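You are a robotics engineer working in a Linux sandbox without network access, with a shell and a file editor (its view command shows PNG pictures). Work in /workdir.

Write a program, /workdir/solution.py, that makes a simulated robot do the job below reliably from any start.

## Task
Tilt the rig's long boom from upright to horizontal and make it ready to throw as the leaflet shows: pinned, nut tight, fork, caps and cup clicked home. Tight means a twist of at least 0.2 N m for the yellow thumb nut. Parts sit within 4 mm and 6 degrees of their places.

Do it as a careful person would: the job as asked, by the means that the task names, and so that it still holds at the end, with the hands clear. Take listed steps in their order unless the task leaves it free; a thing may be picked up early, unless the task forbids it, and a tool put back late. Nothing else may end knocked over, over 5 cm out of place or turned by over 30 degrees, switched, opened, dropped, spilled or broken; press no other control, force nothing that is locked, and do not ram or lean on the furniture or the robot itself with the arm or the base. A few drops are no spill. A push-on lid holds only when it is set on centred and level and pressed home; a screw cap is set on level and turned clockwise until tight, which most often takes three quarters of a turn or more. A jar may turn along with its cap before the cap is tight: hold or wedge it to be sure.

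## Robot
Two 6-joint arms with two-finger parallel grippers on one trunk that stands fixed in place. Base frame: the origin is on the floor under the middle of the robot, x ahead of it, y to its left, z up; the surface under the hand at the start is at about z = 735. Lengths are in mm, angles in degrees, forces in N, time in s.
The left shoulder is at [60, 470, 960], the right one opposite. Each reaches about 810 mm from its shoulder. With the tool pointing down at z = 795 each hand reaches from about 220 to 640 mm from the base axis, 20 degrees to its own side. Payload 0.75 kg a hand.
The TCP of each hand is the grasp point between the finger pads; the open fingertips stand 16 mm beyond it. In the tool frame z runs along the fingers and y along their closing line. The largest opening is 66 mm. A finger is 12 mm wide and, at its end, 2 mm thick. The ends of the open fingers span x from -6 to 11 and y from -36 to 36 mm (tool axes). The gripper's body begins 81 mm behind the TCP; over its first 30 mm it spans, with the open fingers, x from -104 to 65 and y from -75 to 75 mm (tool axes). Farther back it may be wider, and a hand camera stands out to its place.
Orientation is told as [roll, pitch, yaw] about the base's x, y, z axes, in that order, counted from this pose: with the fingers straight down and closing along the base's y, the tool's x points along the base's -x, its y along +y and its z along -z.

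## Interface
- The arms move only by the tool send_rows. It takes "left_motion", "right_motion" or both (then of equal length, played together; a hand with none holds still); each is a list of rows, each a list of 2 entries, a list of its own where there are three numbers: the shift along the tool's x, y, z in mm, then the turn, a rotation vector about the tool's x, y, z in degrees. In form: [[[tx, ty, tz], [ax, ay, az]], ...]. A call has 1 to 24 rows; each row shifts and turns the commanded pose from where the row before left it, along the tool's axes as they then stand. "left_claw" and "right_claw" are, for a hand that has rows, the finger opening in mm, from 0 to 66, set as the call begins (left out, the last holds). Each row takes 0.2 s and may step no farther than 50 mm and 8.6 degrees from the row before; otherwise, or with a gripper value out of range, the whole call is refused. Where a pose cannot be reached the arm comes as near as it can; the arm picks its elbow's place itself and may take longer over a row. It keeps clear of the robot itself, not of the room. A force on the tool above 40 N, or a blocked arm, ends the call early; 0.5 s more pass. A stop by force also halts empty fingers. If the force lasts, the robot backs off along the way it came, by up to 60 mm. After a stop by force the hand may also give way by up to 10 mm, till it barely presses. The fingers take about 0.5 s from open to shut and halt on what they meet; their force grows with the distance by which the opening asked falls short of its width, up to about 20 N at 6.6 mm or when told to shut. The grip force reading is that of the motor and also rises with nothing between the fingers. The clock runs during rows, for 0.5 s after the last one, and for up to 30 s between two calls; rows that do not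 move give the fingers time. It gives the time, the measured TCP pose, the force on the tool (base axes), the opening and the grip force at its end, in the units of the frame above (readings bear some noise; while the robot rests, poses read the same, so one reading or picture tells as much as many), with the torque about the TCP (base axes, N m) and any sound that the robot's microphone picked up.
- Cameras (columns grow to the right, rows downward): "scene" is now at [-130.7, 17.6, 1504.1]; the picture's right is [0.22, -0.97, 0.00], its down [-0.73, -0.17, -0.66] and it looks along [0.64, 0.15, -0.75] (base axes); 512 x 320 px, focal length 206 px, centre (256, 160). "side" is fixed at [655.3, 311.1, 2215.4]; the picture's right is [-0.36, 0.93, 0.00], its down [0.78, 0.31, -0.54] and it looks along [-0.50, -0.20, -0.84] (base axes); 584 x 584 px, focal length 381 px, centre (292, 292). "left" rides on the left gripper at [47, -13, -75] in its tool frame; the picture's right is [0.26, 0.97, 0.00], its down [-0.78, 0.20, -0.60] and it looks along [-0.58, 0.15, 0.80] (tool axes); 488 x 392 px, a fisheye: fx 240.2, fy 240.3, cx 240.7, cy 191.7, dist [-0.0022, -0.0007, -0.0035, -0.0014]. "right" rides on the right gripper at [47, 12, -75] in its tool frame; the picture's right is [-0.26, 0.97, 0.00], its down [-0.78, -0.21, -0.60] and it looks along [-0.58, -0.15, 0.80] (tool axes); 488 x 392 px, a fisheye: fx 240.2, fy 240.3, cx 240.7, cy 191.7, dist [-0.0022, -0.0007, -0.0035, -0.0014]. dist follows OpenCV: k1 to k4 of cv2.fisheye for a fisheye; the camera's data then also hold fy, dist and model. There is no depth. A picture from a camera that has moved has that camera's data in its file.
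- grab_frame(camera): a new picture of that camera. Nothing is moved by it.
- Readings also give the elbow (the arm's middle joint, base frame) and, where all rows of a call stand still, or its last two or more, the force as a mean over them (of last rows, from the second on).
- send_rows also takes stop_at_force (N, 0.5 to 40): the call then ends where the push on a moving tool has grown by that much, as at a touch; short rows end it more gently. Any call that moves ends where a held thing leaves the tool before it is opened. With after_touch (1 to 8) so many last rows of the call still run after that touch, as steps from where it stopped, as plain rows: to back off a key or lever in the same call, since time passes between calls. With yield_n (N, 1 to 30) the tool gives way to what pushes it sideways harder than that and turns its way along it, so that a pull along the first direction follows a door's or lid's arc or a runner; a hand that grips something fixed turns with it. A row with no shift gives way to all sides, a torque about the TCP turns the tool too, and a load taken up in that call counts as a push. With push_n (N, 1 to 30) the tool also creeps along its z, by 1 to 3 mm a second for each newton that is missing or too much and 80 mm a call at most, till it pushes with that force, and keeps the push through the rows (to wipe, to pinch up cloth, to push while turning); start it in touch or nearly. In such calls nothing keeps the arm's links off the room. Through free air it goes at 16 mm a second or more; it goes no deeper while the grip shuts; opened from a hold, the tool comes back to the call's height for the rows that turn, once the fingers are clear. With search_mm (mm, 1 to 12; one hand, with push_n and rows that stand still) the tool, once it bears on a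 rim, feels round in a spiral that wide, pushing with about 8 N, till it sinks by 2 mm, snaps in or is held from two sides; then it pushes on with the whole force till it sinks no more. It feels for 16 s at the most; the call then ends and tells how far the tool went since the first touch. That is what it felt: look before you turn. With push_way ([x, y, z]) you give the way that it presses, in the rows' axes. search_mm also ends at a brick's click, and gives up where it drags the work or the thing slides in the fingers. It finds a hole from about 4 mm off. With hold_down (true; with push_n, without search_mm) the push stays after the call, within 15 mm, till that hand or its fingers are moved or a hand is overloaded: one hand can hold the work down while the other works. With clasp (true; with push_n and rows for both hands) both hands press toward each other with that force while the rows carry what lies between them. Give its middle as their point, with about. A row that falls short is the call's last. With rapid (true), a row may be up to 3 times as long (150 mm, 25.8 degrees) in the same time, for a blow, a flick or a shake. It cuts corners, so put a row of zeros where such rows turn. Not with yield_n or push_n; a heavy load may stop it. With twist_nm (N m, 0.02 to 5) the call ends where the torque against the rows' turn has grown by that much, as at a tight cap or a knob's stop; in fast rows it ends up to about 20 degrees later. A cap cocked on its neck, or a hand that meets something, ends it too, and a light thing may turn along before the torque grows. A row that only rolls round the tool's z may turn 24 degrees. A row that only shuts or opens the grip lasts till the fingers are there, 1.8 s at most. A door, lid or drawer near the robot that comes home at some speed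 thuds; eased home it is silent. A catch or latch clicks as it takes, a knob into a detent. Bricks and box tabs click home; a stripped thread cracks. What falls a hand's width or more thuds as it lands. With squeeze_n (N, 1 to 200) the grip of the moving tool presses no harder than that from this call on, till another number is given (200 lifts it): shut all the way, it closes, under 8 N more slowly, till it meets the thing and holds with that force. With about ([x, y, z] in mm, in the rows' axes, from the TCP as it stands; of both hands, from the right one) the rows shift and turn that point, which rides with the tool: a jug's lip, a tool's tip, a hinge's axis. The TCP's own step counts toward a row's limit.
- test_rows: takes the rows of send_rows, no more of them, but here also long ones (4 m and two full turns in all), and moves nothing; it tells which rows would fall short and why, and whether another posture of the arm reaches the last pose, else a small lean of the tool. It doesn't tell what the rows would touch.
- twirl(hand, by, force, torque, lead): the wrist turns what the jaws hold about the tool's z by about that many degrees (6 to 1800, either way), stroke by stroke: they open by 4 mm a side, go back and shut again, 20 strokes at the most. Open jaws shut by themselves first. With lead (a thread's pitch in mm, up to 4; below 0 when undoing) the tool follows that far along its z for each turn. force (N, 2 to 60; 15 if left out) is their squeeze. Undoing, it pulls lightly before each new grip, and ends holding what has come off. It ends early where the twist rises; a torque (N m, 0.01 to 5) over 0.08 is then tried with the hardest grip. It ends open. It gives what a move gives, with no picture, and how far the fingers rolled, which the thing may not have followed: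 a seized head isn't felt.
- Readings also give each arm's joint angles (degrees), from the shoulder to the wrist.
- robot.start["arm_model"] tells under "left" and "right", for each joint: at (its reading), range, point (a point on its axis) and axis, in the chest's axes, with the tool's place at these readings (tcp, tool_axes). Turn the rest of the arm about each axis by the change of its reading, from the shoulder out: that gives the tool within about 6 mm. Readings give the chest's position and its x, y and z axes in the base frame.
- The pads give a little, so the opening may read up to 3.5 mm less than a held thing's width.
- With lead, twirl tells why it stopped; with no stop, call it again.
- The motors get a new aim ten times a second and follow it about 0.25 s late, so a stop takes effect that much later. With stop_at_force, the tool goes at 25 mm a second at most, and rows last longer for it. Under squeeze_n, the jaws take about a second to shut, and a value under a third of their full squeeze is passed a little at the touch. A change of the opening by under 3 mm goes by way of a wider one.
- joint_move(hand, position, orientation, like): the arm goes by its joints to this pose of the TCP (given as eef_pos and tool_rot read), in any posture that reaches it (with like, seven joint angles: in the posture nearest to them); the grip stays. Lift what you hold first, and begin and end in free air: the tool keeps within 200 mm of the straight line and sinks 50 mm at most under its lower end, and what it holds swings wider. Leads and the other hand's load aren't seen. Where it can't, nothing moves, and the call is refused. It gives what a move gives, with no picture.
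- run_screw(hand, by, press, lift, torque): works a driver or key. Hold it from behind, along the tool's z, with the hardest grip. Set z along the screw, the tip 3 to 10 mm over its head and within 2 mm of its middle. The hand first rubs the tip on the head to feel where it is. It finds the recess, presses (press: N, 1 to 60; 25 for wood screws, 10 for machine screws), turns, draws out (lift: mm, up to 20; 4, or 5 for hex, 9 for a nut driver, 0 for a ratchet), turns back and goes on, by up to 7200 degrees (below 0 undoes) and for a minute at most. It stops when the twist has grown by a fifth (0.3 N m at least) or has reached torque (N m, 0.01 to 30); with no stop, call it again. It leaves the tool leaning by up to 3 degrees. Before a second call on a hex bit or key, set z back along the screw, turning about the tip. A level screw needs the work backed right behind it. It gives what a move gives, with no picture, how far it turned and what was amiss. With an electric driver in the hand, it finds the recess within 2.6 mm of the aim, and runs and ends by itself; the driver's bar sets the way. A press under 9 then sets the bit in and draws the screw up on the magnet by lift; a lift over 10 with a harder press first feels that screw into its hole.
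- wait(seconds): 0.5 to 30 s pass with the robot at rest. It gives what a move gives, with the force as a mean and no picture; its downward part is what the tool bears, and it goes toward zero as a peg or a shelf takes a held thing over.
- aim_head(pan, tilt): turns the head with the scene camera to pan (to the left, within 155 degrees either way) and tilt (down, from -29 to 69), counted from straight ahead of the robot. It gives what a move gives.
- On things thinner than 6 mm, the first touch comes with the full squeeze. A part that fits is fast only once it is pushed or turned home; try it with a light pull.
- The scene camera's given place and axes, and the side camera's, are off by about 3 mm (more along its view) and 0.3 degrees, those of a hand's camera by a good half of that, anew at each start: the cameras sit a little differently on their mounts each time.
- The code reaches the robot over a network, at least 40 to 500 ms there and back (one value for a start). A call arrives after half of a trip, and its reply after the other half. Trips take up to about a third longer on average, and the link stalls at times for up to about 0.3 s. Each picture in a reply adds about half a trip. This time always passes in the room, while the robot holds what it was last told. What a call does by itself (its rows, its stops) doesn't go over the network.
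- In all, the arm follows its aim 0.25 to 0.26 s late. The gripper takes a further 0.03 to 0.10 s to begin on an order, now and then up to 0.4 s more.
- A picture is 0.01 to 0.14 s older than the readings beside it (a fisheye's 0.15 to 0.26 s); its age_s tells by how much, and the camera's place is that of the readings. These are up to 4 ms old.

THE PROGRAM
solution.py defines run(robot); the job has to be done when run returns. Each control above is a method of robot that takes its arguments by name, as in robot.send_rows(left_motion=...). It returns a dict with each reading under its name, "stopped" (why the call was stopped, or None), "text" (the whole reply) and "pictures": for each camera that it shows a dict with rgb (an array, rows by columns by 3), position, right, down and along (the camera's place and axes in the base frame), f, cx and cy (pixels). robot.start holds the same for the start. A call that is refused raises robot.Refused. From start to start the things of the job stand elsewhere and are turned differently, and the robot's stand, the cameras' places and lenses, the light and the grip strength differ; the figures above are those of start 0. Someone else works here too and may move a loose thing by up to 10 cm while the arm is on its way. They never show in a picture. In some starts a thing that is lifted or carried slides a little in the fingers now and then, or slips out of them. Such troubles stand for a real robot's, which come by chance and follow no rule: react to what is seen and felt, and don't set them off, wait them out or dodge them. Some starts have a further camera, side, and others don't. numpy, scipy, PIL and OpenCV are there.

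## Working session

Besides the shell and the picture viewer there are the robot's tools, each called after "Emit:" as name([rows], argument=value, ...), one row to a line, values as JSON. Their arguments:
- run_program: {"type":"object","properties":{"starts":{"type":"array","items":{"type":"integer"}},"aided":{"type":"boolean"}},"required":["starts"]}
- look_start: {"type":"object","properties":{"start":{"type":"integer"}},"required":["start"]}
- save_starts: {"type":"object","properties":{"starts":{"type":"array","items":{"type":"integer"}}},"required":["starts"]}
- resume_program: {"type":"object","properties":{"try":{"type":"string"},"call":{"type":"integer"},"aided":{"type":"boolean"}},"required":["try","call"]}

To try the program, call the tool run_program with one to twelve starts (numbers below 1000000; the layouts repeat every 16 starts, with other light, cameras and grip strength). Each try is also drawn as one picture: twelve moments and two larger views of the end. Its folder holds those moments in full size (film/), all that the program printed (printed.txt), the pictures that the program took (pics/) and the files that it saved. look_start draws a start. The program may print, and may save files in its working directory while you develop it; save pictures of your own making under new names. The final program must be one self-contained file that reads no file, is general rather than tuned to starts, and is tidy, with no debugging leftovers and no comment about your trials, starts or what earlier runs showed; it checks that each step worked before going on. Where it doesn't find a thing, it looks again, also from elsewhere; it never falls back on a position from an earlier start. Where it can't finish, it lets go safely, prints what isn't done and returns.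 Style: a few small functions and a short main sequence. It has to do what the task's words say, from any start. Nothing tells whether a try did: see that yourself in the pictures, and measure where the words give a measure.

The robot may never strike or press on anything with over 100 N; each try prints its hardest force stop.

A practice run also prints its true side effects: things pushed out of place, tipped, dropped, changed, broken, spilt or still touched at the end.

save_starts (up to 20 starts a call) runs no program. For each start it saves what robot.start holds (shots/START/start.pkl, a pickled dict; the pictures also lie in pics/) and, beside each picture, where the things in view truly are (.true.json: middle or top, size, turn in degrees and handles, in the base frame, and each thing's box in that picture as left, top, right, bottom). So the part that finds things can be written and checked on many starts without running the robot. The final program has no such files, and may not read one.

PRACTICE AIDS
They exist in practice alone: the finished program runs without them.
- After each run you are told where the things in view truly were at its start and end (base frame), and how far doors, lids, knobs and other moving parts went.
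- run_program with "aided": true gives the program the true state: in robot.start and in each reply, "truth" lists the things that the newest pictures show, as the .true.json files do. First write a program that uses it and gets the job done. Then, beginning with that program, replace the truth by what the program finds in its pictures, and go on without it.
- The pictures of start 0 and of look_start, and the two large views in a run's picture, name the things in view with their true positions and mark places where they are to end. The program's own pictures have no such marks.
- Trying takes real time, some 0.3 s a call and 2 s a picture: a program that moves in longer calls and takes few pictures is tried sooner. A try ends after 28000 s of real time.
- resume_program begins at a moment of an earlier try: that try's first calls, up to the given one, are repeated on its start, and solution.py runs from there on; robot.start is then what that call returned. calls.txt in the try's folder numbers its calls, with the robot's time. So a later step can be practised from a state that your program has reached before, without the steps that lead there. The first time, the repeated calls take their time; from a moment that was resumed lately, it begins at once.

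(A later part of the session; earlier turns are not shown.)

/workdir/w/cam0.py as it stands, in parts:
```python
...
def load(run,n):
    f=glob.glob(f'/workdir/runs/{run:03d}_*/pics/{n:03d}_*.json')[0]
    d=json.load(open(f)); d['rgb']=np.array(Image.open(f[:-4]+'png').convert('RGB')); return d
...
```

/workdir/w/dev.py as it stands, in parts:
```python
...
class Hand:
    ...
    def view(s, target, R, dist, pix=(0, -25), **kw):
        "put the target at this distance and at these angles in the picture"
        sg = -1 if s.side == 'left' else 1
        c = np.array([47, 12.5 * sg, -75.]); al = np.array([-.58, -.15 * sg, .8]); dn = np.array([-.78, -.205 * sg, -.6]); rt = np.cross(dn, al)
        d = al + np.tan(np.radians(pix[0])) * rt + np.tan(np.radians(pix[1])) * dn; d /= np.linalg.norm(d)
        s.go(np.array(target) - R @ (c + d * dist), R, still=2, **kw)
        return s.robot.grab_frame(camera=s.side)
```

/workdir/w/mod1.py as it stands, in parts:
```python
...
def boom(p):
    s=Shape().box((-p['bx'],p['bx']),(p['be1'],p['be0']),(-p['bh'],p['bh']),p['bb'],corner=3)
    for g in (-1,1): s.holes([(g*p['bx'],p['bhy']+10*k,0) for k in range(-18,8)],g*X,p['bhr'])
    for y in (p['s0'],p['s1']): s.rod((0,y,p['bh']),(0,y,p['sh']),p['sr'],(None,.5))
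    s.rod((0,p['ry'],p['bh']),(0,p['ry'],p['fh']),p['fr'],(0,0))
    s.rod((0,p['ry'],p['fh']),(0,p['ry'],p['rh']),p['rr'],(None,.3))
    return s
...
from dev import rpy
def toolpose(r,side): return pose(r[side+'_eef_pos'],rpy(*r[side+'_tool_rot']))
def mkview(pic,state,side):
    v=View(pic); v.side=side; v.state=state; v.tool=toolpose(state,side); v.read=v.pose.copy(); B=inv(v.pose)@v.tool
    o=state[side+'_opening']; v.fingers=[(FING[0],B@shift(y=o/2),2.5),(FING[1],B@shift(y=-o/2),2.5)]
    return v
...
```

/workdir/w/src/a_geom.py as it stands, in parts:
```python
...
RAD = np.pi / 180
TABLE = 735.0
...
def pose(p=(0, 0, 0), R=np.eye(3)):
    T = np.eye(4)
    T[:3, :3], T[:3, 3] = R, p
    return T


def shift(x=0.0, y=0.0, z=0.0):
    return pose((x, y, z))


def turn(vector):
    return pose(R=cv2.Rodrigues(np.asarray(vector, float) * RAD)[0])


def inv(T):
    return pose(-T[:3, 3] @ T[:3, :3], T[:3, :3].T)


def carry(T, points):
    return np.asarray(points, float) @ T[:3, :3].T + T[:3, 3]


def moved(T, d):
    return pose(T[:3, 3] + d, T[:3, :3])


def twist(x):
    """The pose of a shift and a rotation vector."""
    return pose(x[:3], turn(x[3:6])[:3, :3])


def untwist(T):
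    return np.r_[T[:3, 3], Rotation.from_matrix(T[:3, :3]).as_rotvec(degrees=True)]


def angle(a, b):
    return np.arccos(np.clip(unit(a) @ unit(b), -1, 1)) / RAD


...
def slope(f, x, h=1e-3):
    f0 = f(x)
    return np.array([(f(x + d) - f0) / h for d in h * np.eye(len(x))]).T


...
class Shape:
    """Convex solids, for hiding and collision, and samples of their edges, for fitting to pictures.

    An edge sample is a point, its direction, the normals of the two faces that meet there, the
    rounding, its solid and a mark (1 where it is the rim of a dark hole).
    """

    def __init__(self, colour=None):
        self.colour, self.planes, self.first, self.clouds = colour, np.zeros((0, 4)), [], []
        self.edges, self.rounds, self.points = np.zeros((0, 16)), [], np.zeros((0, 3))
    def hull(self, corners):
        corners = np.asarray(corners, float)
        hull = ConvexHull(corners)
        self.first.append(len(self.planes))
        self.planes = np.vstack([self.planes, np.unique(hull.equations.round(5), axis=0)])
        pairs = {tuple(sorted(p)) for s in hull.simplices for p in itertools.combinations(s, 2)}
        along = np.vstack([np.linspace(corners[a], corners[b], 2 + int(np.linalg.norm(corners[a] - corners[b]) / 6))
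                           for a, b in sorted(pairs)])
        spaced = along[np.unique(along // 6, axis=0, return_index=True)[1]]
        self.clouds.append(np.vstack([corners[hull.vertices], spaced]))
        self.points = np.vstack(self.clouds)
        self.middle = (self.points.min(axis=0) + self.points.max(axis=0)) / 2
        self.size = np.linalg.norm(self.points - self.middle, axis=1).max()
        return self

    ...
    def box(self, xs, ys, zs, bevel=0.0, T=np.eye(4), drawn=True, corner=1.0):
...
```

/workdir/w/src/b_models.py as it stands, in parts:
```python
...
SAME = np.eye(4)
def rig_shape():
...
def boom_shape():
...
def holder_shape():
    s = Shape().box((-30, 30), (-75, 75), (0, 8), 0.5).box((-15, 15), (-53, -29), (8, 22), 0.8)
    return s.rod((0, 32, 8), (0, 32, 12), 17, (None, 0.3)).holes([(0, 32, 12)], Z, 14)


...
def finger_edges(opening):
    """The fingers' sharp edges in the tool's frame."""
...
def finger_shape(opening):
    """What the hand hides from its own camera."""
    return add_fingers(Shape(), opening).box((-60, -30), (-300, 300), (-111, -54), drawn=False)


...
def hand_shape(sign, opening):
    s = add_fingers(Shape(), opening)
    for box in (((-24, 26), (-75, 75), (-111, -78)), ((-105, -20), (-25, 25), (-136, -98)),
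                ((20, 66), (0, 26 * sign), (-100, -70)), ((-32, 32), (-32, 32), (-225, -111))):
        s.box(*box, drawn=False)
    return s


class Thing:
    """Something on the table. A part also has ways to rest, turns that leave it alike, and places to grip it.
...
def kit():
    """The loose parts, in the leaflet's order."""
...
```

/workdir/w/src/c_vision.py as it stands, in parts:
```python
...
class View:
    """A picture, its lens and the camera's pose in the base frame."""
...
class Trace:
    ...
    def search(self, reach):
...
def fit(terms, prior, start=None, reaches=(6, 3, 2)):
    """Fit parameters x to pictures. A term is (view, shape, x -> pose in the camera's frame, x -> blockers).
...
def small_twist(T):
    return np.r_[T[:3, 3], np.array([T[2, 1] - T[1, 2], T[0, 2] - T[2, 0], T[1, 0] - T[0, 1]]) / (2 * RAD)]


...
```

View /tmp/m.png

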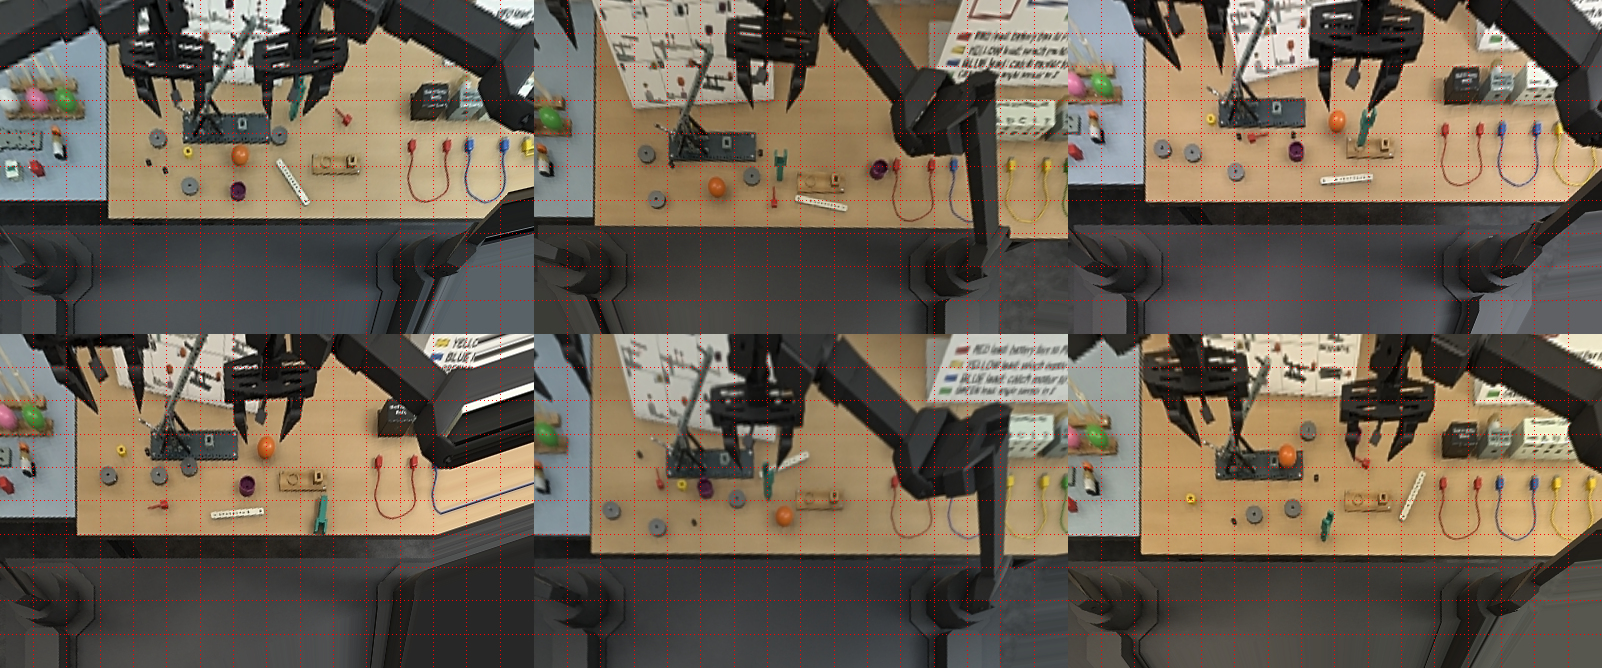

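```bash
cd /workdir/w/src; cat > d_arm.py <<'EOF'
from c_vision import *


# ---------------------------------------------------------------- the arms

LOW, HIGH = np.array([-120, -100, 17, -166, 13, -166]), np.array([120, 67, 168, 166, 122, 166])
STIFFNESS = np.array([43, 265, 227, 10, 37, 10.4])
UPPER, CRANK, FORE, HAND = 300.0, 59.55, 300.0, 199.7
DOWN = np.diag([-1.0, 1.0, -1.0])
# The spread of an arm's errors: joint offsets, its base, the camera's mount, and what is left at one posture.
ERRORS = np.array([0.5, 0.5, 0.5, 2.4, 2, 2.6, 7, 7, 4, 0.35, 0.35, 1, 1.5, 1.5, 2.5, 0.18, 0.18, 0.18, 0.5, 0.5, 0.5, 0.15, 0.15, 0.15])


def spin(k, angles):
    """Turns about axis k, one for each angle."""
    c, s = np.cos(np.asarray(angles) * RAD), np.sin(np.asarray(angles) * RAD)
    R, i, j = np.zeros(c.shape + (3, 3)), (k + 1) % 3, (k + 2) % 3
    R[..., k, k], R[..., i, i], R[..., j, j], R[..., j, i], R[..., i, j] = 1, c, c, s, -s
    return R


def chain(shoulder, a):
    """The tool's pose at these joint angles, and a point on each joint's axis with its direction."""
    about_z, about_y = spin(2, a), spin(1, a)
    upper = about_z[0] @ about_y[1]
    fore = upper @ about_y[2] @ about_z[3]
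    R = fore @ about_y[4] @ about_z[5]
    elbow = shoulder + upper @ (CRANK, 0, UPPER)
    wrist = elbow + fore[:, 2] * FORE
    return (pose(wrist + R[:, 2] * HAND, R), np.array([shoulder, shoulder, elbow, wrist, wrist, wrist]),
            np.array([Z, upper[:, 1], upper[:, 1], fore[:, 2], fore[:, 1], R[:, 2]]))


def solve(shoulder, T):
    """The joint angles for one tool pose or many, elbow up and wrist unflipped; nan beyond the reach."""
    w = T[..., :3, 3] - T[..., :3, 2] * HAND - shoulder
    out, upper, crank = np.hypot(w[..., 0], w[..., 1]), np.hypot(UPPER, CRANK), np.arctan2(CRANK, UPPER)
    cosine = (out ** 2 + w[..., 2] ** 2 - upper ** 2 - FORE ** 2) / (2 * upper * FORE)
    bend = np.arccos(np.where(np.abs(cosine) < 1, cosine, np.nan))
    lift = np.arctan2(out, w[..., 2]) - np.arctan2(FORE * np.sin(bend), upper + FORE * np.cos(bend))
    waist = np.arctan2(w[..., 1], w[..., 0])
    M = np.swapaxes(spin(2, waist / RAD) @ spin(1, (lift + bend) / RAD), -1, -2) @ T[..., :3, :3]
    return np.stack([waist, lift - crank, bend + crank, np.arctan2(M[..., 1, 2], M[..., 0, 2]),
                     np.arccos(np.clip(M[..., 2, 2], -1, 1)), np.arctan2(M[..., 2, 1], -M[..., 2, 0])], axis=-1) / RAD


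def strain(a):
    """How awkward postures are; infinite outside the joints' ranges."""
    over = np.maximum([0, 0, 45, 0, 35, 0] - a, 0) * [0, 0, 1 / 18, 0, 1 / 14, 0]
    over += np.maximum(np.abs(a) - [80, 60, 150, 70, 110, 130], 0) / [30, 30, 20, 80, 20, 40]
    return np.where(np.all((a > LOW) & (a < HIGH), axis=-1), np.sum(over ** 2, axis=-1), np.inf)


class Trouble(Exception):
    """A step did not go as it should."""


class Arm:
    """An arm with its camera. It learns how its readings differ from the truth, and makes up for its joints' friction."""

    def __init__(self, robot, side):
        self.robot, self.side, self.sign = robot, side, -1 if side == "left" else 1
        self.shoulder = np.array([60, -470.0 * self.sign, 960])
        self.error, self.doubt = np.zeros(24), np.diag(ERRORS ** 2)
        self.way, self.trim, self.load = np.zeros(6), np.zeros((3, 6)), 0.0
        self.a = self.command = solve(self.shoulder, self.reported(robot.start))
        self.read(robot.start)
        self.view = View(robot.start["pictures"][side])
        self.mount = inv(self.reported(robot.start)) @ self.view.pose
        self.held = self.in_hand = None

    def reported(self, reply):
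        turned = Rotation.from_euler("xyz", reply[self.side + "_tool_rot"], degrees=True)
        return pose(reply[self.side + "_eef_pos"], turned.as_matrix() @ DOWN)

    def read(self, reply):
        self.reply, self.opening = reply, reply[self.side + "_opening"]
        self.arrive(self.reported(reply))

    def arrive(self, reported):
        a = solve(self.shoulder, reported)
        kept = np.ones(24)
        kept[18:] = np.exp(-np.linalg.norm(a - self.a) / 40)
        self.a, self.error = a, self.error * kept
        self.doubt = self.doubt * np.outer(kept, kept) + np.diag((1 - kept ** 2) * ERRORS ** 2)

    def base(self, error):
        return shift(450, 0, TABLE) @ twist(error[6:12]) @ shift(-450, 0, -TABLE)

    def tool(self, a=None, error=None):
        """Where the tool truly is at these readings."""
        a, error = self.a if a is None else a, self.error if error is None else error
        return self.base(error) @ chain(self.shoulder, a + error[:6])[0] @ twist(error[18:])

    def lens(self, error=None):
        """The camera's pose in the tool's frame."""
        return self.mount @ twist((self.error if error is None else error)[12:18])

    def angles(self, T):
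        """The readings at which the tool truly has this pose, or these poses."""
        return solve(self.shoulder, inv(self.base(self.error)) @ T @ inv(twist(self.error[18:]))) - self.error[:6]

    def learn(self, camera, terms, search=None):
        """Fit the pose camera(error) to a picture and take the result into the errors. terms(pose) gives the fit's terms."""
        guess = camera(self.error)
        H = slope(lambda error: small_twist(inv(guess) @ camera(error)), self.error)
        spread = H @ self.doubt @ H.T
        weight = np.linalg.inv(spread)
        tries = search(spread) if search else [(np.zeros(6), (14, 8, 5, 3, 2))]
        fits = [fit(terms(lambda x: guess @ twist(x)), weight, start, reaches) for start, reaches in tries]
        x, told, share, amount = max(fits, key=lambda f: f[2] * f[3] - 0.5 * f[0] @ weight @ f[0], default=(0, 0, 0, 0))
        if share < 0.45 or amount < 40 or x @ weight @ x > 60:
            return 0.0
        self.error = self.error + self.doubt @ H.T @ weight @ x
        self.doubt = self.doubt - self.doubt @ H.T @ np.linalg.solve(np.eye(6) + told @ spread, told) @ H @ self.doubt
        for _ in range(2):
            self.error = self.error + np.diag(ERRORS ** 2) @ H.T @ np.linalg.solve(
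                H @ np.diag(ERRORS ** 2) @ H.T, small_twist(inv(camera(self.error)) @ guess @ twist(x)))
        return share * amount

    def learn_mount(self):
        edges = finger_edges(self.opening)
        self.view.fingers = []
        return self.learn(self.lens, lambda lens: [(self.view, edges, lambda x: inv(lens(x)), lambda x: [])])

    def photo(self):
        self.view = View(self.robot.grab_frame(camera=self.side)["pictures"][self.side])
        self.arrive(self.view.pose @ inv(self.mount))
        return self.aimed()

    def aimed(self):
        self.view.pose = self.tool() @ self.lens()
        self.view.fingers = [(finger_shape(round(self.opening)), inv(self.lens()), 1.0)]
        return self.view

    def lead(self, a, force):
        """How far the command must lie ahead of the joints to carry the arm, overcome friction and push with this force."""
        T, points, axes = chain(self.shoulder, a)
        elbow, wrist, tip = (np.vstack([points[2:4], T[:3, 3]]) - self.shoulder) @ np.cross(axes[1], Z) / 1000
        lever = np.cross(axes, T[:3, 3] - points) / 1000
        bend = lever @ (np.add(force, Z * 9.81 * self.load)) / STIFFNESS / RAD
        sag = bend + [0, -2.05 * (0.89 * elbow + 0.75 * wrist + 0.35 * tip), -0.35, 0, 0, 0]
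        friction = np.array([0.15, 0.36 + 0.5 * abs(sag[1]), 0.42, 0.12, 0.18, 0.15])
        return sag + self.way * friction + self.trim[self.way.astype(int), range(6)]

    def rows(self, commands):
        """Rows that lead through these commands, and the command after each row."""
        rows, reached, last = [], [], self.command
        for command in commands:
            step = untwist(inv(chain(self.shoulder, last)[0]) @ chain(self.shoulder, command)[0])
            parts = int(max(np.linalg.norm(step[:3]) / 46, np.linalg.norm(step[3:]) / 8.2)) + 1
            for a in np.linspace(last, command, parts + 1)[1:]:
                step = untwist(inv(chain(self.shoulder, last)[0]) @ chain(self.shoulder, a)[0]).round(4)
                rows.append([step[:3].tolist(), step[3:].tolist()])
                reached.append(last := a)
        return rows, reached

    def send(self, commands, claw=None, **options):
        rows, reached = self.rows(commands)
        if claw is not None:
            options[self.side + "_claw"] = float(claw)
        self.sounds = ""
        for first in range(0, len(rows), 24):
            self.read(self.robot.send_rows(**{self.side + "_motion": rows[first:first + 24]}, **options))
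            self.command = reached[first:first + 24][-1]
            self.sounds += self.reply["text"]
            if self.reply["stopped"]:
                self.command = self.a
                raise Trouble(f"the {self.side} arm stopped: {self.reply['stopped']}")

    def follow(self, path, step=40.0, force=(0, 0, 0), rest=0, **options):
        """Move through these postures, by at most step a row; the force grows along the way."""
        stations, ways, path = [], [], [self.a] + list(path)
        for a, b in zip(path, path[1:]):
            self.way = np.where(np.abs(b - a) > 0.025, np.sign(b - a), self.way)
            move = untwist(inv(self.tool(a)) @ self.tool(b))
            parts = int(max(np.linalg.norm(move[:3]), 5.2 * np.linalg.norm(move[3:]), 4 * np.abs(b - a).max()) / step) + 1
            stations += list(np.linspace(a, b, parts + 1)[1 if stations else 0:])
            ways += [self.way] * (len(stations) - len(ways))
        commands = []
        for a, self.way, share in zip(stations, ways, np.linspace(0, 1, len(stations))):
            commands.append(a + self.lead(a, np.multiply(force, share)))
        self.send(commands + commands[-1:] * rest, **options)

    def line(self, T, spacing=12.0):
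        """Postures along the straight line to this pose."""
        now = self.tool()
        move = untwist(inv(now) @ T)
        shares = np.linspace(0, 1, int(np.linalg.norm(move[:3]) / spacing) + 2)[1:]
        path = self.angles(np.array([now @ twist(move * share) for share in shares]))
        if not np.all((path > LOW - 5) & (path < HIGH + 5)):
            raise Trouble(f"the {self.side} arm does not reach")
        return path

    def miss(self, T, point):
        """By how much a point of the tool has still to move for the tool to have this pose."""
        return carry(T, point) - carry(self.tool(), point)

    def settle(self, T, point=(4, 0, 12), within=(1.0, 1.0, 1.0), tries=5, step=12.0):
        """Go straight to a pose in free air, and correct till the point is there."""
        for _ in range(tries):
            if np.linalg.norm(self.miss(T, point) / within) < 1:
                return True
            path = self.line(T)
            moving = np.abs(path[-1] - ([self.a] + list(path))[-2]) > 0.025
            self.follow(path, step)
            slot = self.way.astype(int), range(6)
            self.trim[slot] = np.clip(self.trim[slot] + 0.75 * moving * np.clip(path[-1] - self.a, -0.5, 0.5), -0.7, 0.7)
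        return np.linalg.norm(self.miss(T, point) / within) < 1

    def relax(self, claw=None, rows=1, **options):
        """Stop pushing, and set the fingers."""
        self.way = np.zeros(6)
        self.send([self.a + self.lead(self.a, (0, 0, 0))] * rows, claw, **options)
EOF
cat > e_world.py <<'EOF'
from d_arm import *


# ---------------------------------------------------------------- what stands on the table

class World:
    """The rig, its surroundings and the parts, as far as they have been found."""

    def __init__(self):
        self.rig, self.boom, self.holder = Thing("rig", rig_shape()), Thing("boom", boom_shape()), Thing("holder", holder_shape())
        stand = Thing("stand", Shape().box((120, 185), (-700, 700), (760, 835), drawn=False), SAME)
        self.parts = kit()
        self.things = [self.rig, self.boom, self.holder, stand] + self.parts
        self.tilt, self.zone, self.bare = 55.0, None, None

    def set_boom(self, tilt):
        self.tilt, self.boom.pose = tilt, self.boom_at(tilt)

    def boom_at(self, tilt):
        return self.rig.pose @ shift(z=100) @ turn(X * -tilt)

    def known(self, but=()):
        return [thing for thing in self.things if thing.pose is not None and thing not in but]

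    def gap(self, shape, T, but=(), enough=25.0):
        """How far a shape at pose T is from the table and the things on it."""
        least, middle = min(enough, (shape.points @ T[2, :3]).min() + T[2, 3] - TABLE), carry(T, shape.middle)
        for thing in self.known(but):
            if np.linalg.norm(thing.middle() - middle) < shape.size + thing.shape.size + least:
                least = min(least, apart(shape, thing.shape, inv(T) @ thing.pose, max(least, 0)))
        return least

    def room(self, arm, a, opening, but=(), enough=25.0):
        """How far the arm at this posture, with what it holds, is from everything else."""
        T, joints = arm.tool(a), chain(arm.shoulder, a)[1]
        least = self.gap(hand_shape(arm.sign, round(opening)), T, but, enough)
        if arm.held and arm.held not in but:
            least = self.gap(arm.held.shape, T @ arm.in_hand, but, least)
        fore = np.linspace(joints[2], joints[3], 10)
        tall = [thing.shape.gap(carry(inv(thing.pose), fore)).min() - 38 for thing in self.known() if thing.shape.size > 100]
        return min([least] + tall)

    def ground(self, point):
        """The height of what bears a thing at this place."""
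        on = [thing.shape.gap(carry(inv(thing.pose), [[*point[:2], TABLE + 4]]))[0] < 0
              for thing in (self.rig, self.holder) if thing.pose is not None]
        return TABLE + 8 * any(on)

    def in_zone(self, points, margin=0.0):
        """Which points lie over the working part of the table."""
        return (points[..., :2] @ self.zone[:, :2].T + self.zone[:, 2]).max(axis=-1) < -margin


def apart(a, b, T, enough):
    """The distance between shape a and shape b at pose T in a's frame."""
    least = enough
    for shape, points in ((a, carry(T, b.points)), (b, carry(inv(T), a.points))):
        near = points[np.all((points > shape.low - enough) & (points < shape.high + enough), axis=1)]
        if len(near):
            least = min(least, shape.gap(near).min())
    return least


def clear(world, arm, path, opening, margin):
    """Whether the arm keeps this margin along a path; near its ends, what the ends leave."""
    ends = [min(margin, world.room(arm, a, opening) - 2) for a in (path[0], path[-1])]
    stations = []
    for a, b in zip(path, path[1:]):
        stations += list(np.linspace(a, b, int(np.abs(b - a) @ [9, 9, 7, 3, 4, 2] / 16) + 2)[1:])
    for k in np.random.default_rng(0).permutation(len(stations)):
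        need = min(margin, ends[0] + 2 * k, ends[1] + 2 * (len(stations) - 1 - k))
        if world.room(arm, stations[k], opening, enough=need + 1) < need:
            return False
    return True


def route(world, arm, goal, opening):
    """Postures that lead to the goal through free air."""
    rng, start = np.random.default_rng(1), arm.a
    raised = [[a] + [arm.angles(moved(arm.tool(a), d)) for d in (Z * 50, Z * 110, Z * 180, (-70, 0, 50), (-110, 0, 130))] for a in (start, goal)]
    paths = [[start, a, b, goal] for a in raised[0] for b in raised[1]]
    for _ in range(150):
        a, b = (ends[rng.integers(6)] for ends in raised)
        paths.append([start, a, a + (b - a) * rng.random(6) + rng.normal(size=6) * [12, 14, 14, 15, 15, 15] - [0, 15, 0, 0, 0, 0], b, goal])
    paths = [np.array(path) for path in paths if np.all(np.isfinite(strain(np.array([a for a in path if a is not start]))))]
    paths.sort(key=lambda path: np.sum(np.linalg.norm(np.diff(path, axis=0) * [2, 2, 2, 1, 1, 0.7], axis=1)))
    for margin, path in itertools.product((24, 12), paths):
        path = path[np.r_[True, np.abs(np.diff(path, axis=0)).max(axis=1) > 0]]
        if len(path) > 1 and clear(world, arm, path, opening, margin):
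            return path[1:]
    raise Trouble(f"no free way for the {arm.side} arm")
EOF
python - <<'EOF'
s=open('a_geom.py').read()
s=s.replace("""        self.middle = (self.points.min(axis=0) + self.points.max(axis=0)) / 2
""","""        self.low, self.high = self.points.min(axis=0), self.points.max(axis=0)
        self.middle = (self.low + self.high) / 2
""")
open('a_geom.py','w').write(s)
EOF
cd ..; python - <<'EOF'
import sys; sys.path.insert(0,'src')
from e_world import *
import pickle,time
np.set_printoptions(precision=2,suppress=True)
class R: pass
for s in range(16):
    r=R(); r.start=pickle.load(open(f'/workdir/shots/{s}/start.pkl','rb'))
    for side in ('left','right'):
        A=Arm(r,side); q=np.array(r.start[side+'_joint angles'])[[0,1,3,4,5,6]]*[A.sign,1,1,A.sign,1,A.sign]
        t=time.time();g=A.learn_mount()
        if s%4==0 or g<50 or abs(A.a-q).max()>.2: print(s,side,A.a-q,round(g),A.error[12:18],np.sqrt(np.diag(A.doubt))[12:18],'%.2f'%(time.time()-t))
print(r.start['pictures']['left']['right'].tolist())
W=World();W.rig.pose=shift(459,125,735);W.set_boom(55)
print([len(t.shape.points) for t in W.things],len(hand_shape(1,66).points),len(hand_shape(1,66).planes))
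t=time.time()
for i in range(100): g=W.room(A,A.angles(pose((400,30,820),DOWN)),66)
print(g,time.time()-t)
import json
print([t for t in json.load(open('/workdir/shots/0/pics/000_scene.true.json'))['things'] if 'leaflet' in t['name']])
EOF
```

```text
0 left [ 0.04 -0.08  0.07 -0.02 -0.   -0.05] 106 [-1.82  0.02 -2.91  0.02  0.01  0.16] [0.22 0.2  0.17 0.12 0.13 0.06] 0.05
0 right [-0.    0.03 -0.06 -0.02 -0.01  0.11] 107 [-0.59 -0.65  2.99  0.02  0.06  0.2 ] [0.21 0.18 0.15 0.12 0.12 0.06] 0.05
4 left [-0.03 -0.05  0.08 -0.02 -0.05 -0.03] 106 [-2.19  3.02 -3.33  0.05  0.05  0.08] [0.22 0.2  0.17 0.12 0.12 0.06] 0.04
4 right [ 0.01  0.01 -0.03  0.    0.1   0.  ] 107 [ 0.35 -0.43  0.08 -0.02  0.02  0.14] [0.22 0.2  0.16 0.12 0.12 0.06] 0.04
8 left [-0.01  0.05 -0.03  0.03  0.05 -0.1 ] 111 [ 2.25 -0.61  1.39  0.07  0.14  0.07] [0.21 0.18 0.15 0.11 0.12 0.06] 0.05
8 right [-0.01  0.03 -0.05 -0.03 -0.08  0.08] 106 [ 2.36  0.18  0.57  0.03 -0.06  0.05] [0.21 0.19 0.16 0.12 0.12 0.06] 0.05
11 right [-0.02 -0.08  0.23 -0.02 -0.19 -0.03] 108 [0.66 0.43 0.95 0.14 0.   0.  ] [0.21 0.19 0.16 0.12 0.12 0.06] 0.05
12 left [ 0.03 -0.08  0.06  0.02 -0.08 -0.06] 107 [-1.06 -0.6   3.67 -0.02  0.    0.03] [0.2  0.18 0.15 0.11 0.12 0.06] 0.04
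12 right [-0.02  0.    0.05 -0.09 -0.11  0.08] 106 [-1.38 -0.24 -0.17  0.08  0.02  0.05] [0.22 0.19 0.16 0.12 0.12 0.06] 0.04
[-0.2553, 0.9668, 0.0106]
[1330, 516, 360, 1886, 250, 176, 202, 68, 68, 213, 162, 162, 162, 96, 316] 1352 64
25.0 0.10555505752563477
[{'name': 'boom leaflet', 'centre': [747.0, 61.0, 868.0], 'size': [420.0, 193.0, 265.0], 'yaw': -94.0, 'tilt': 0, 'foot_top_z': [735.0, 1000.0], 'box': [244, 79, 337, 154]}]
```

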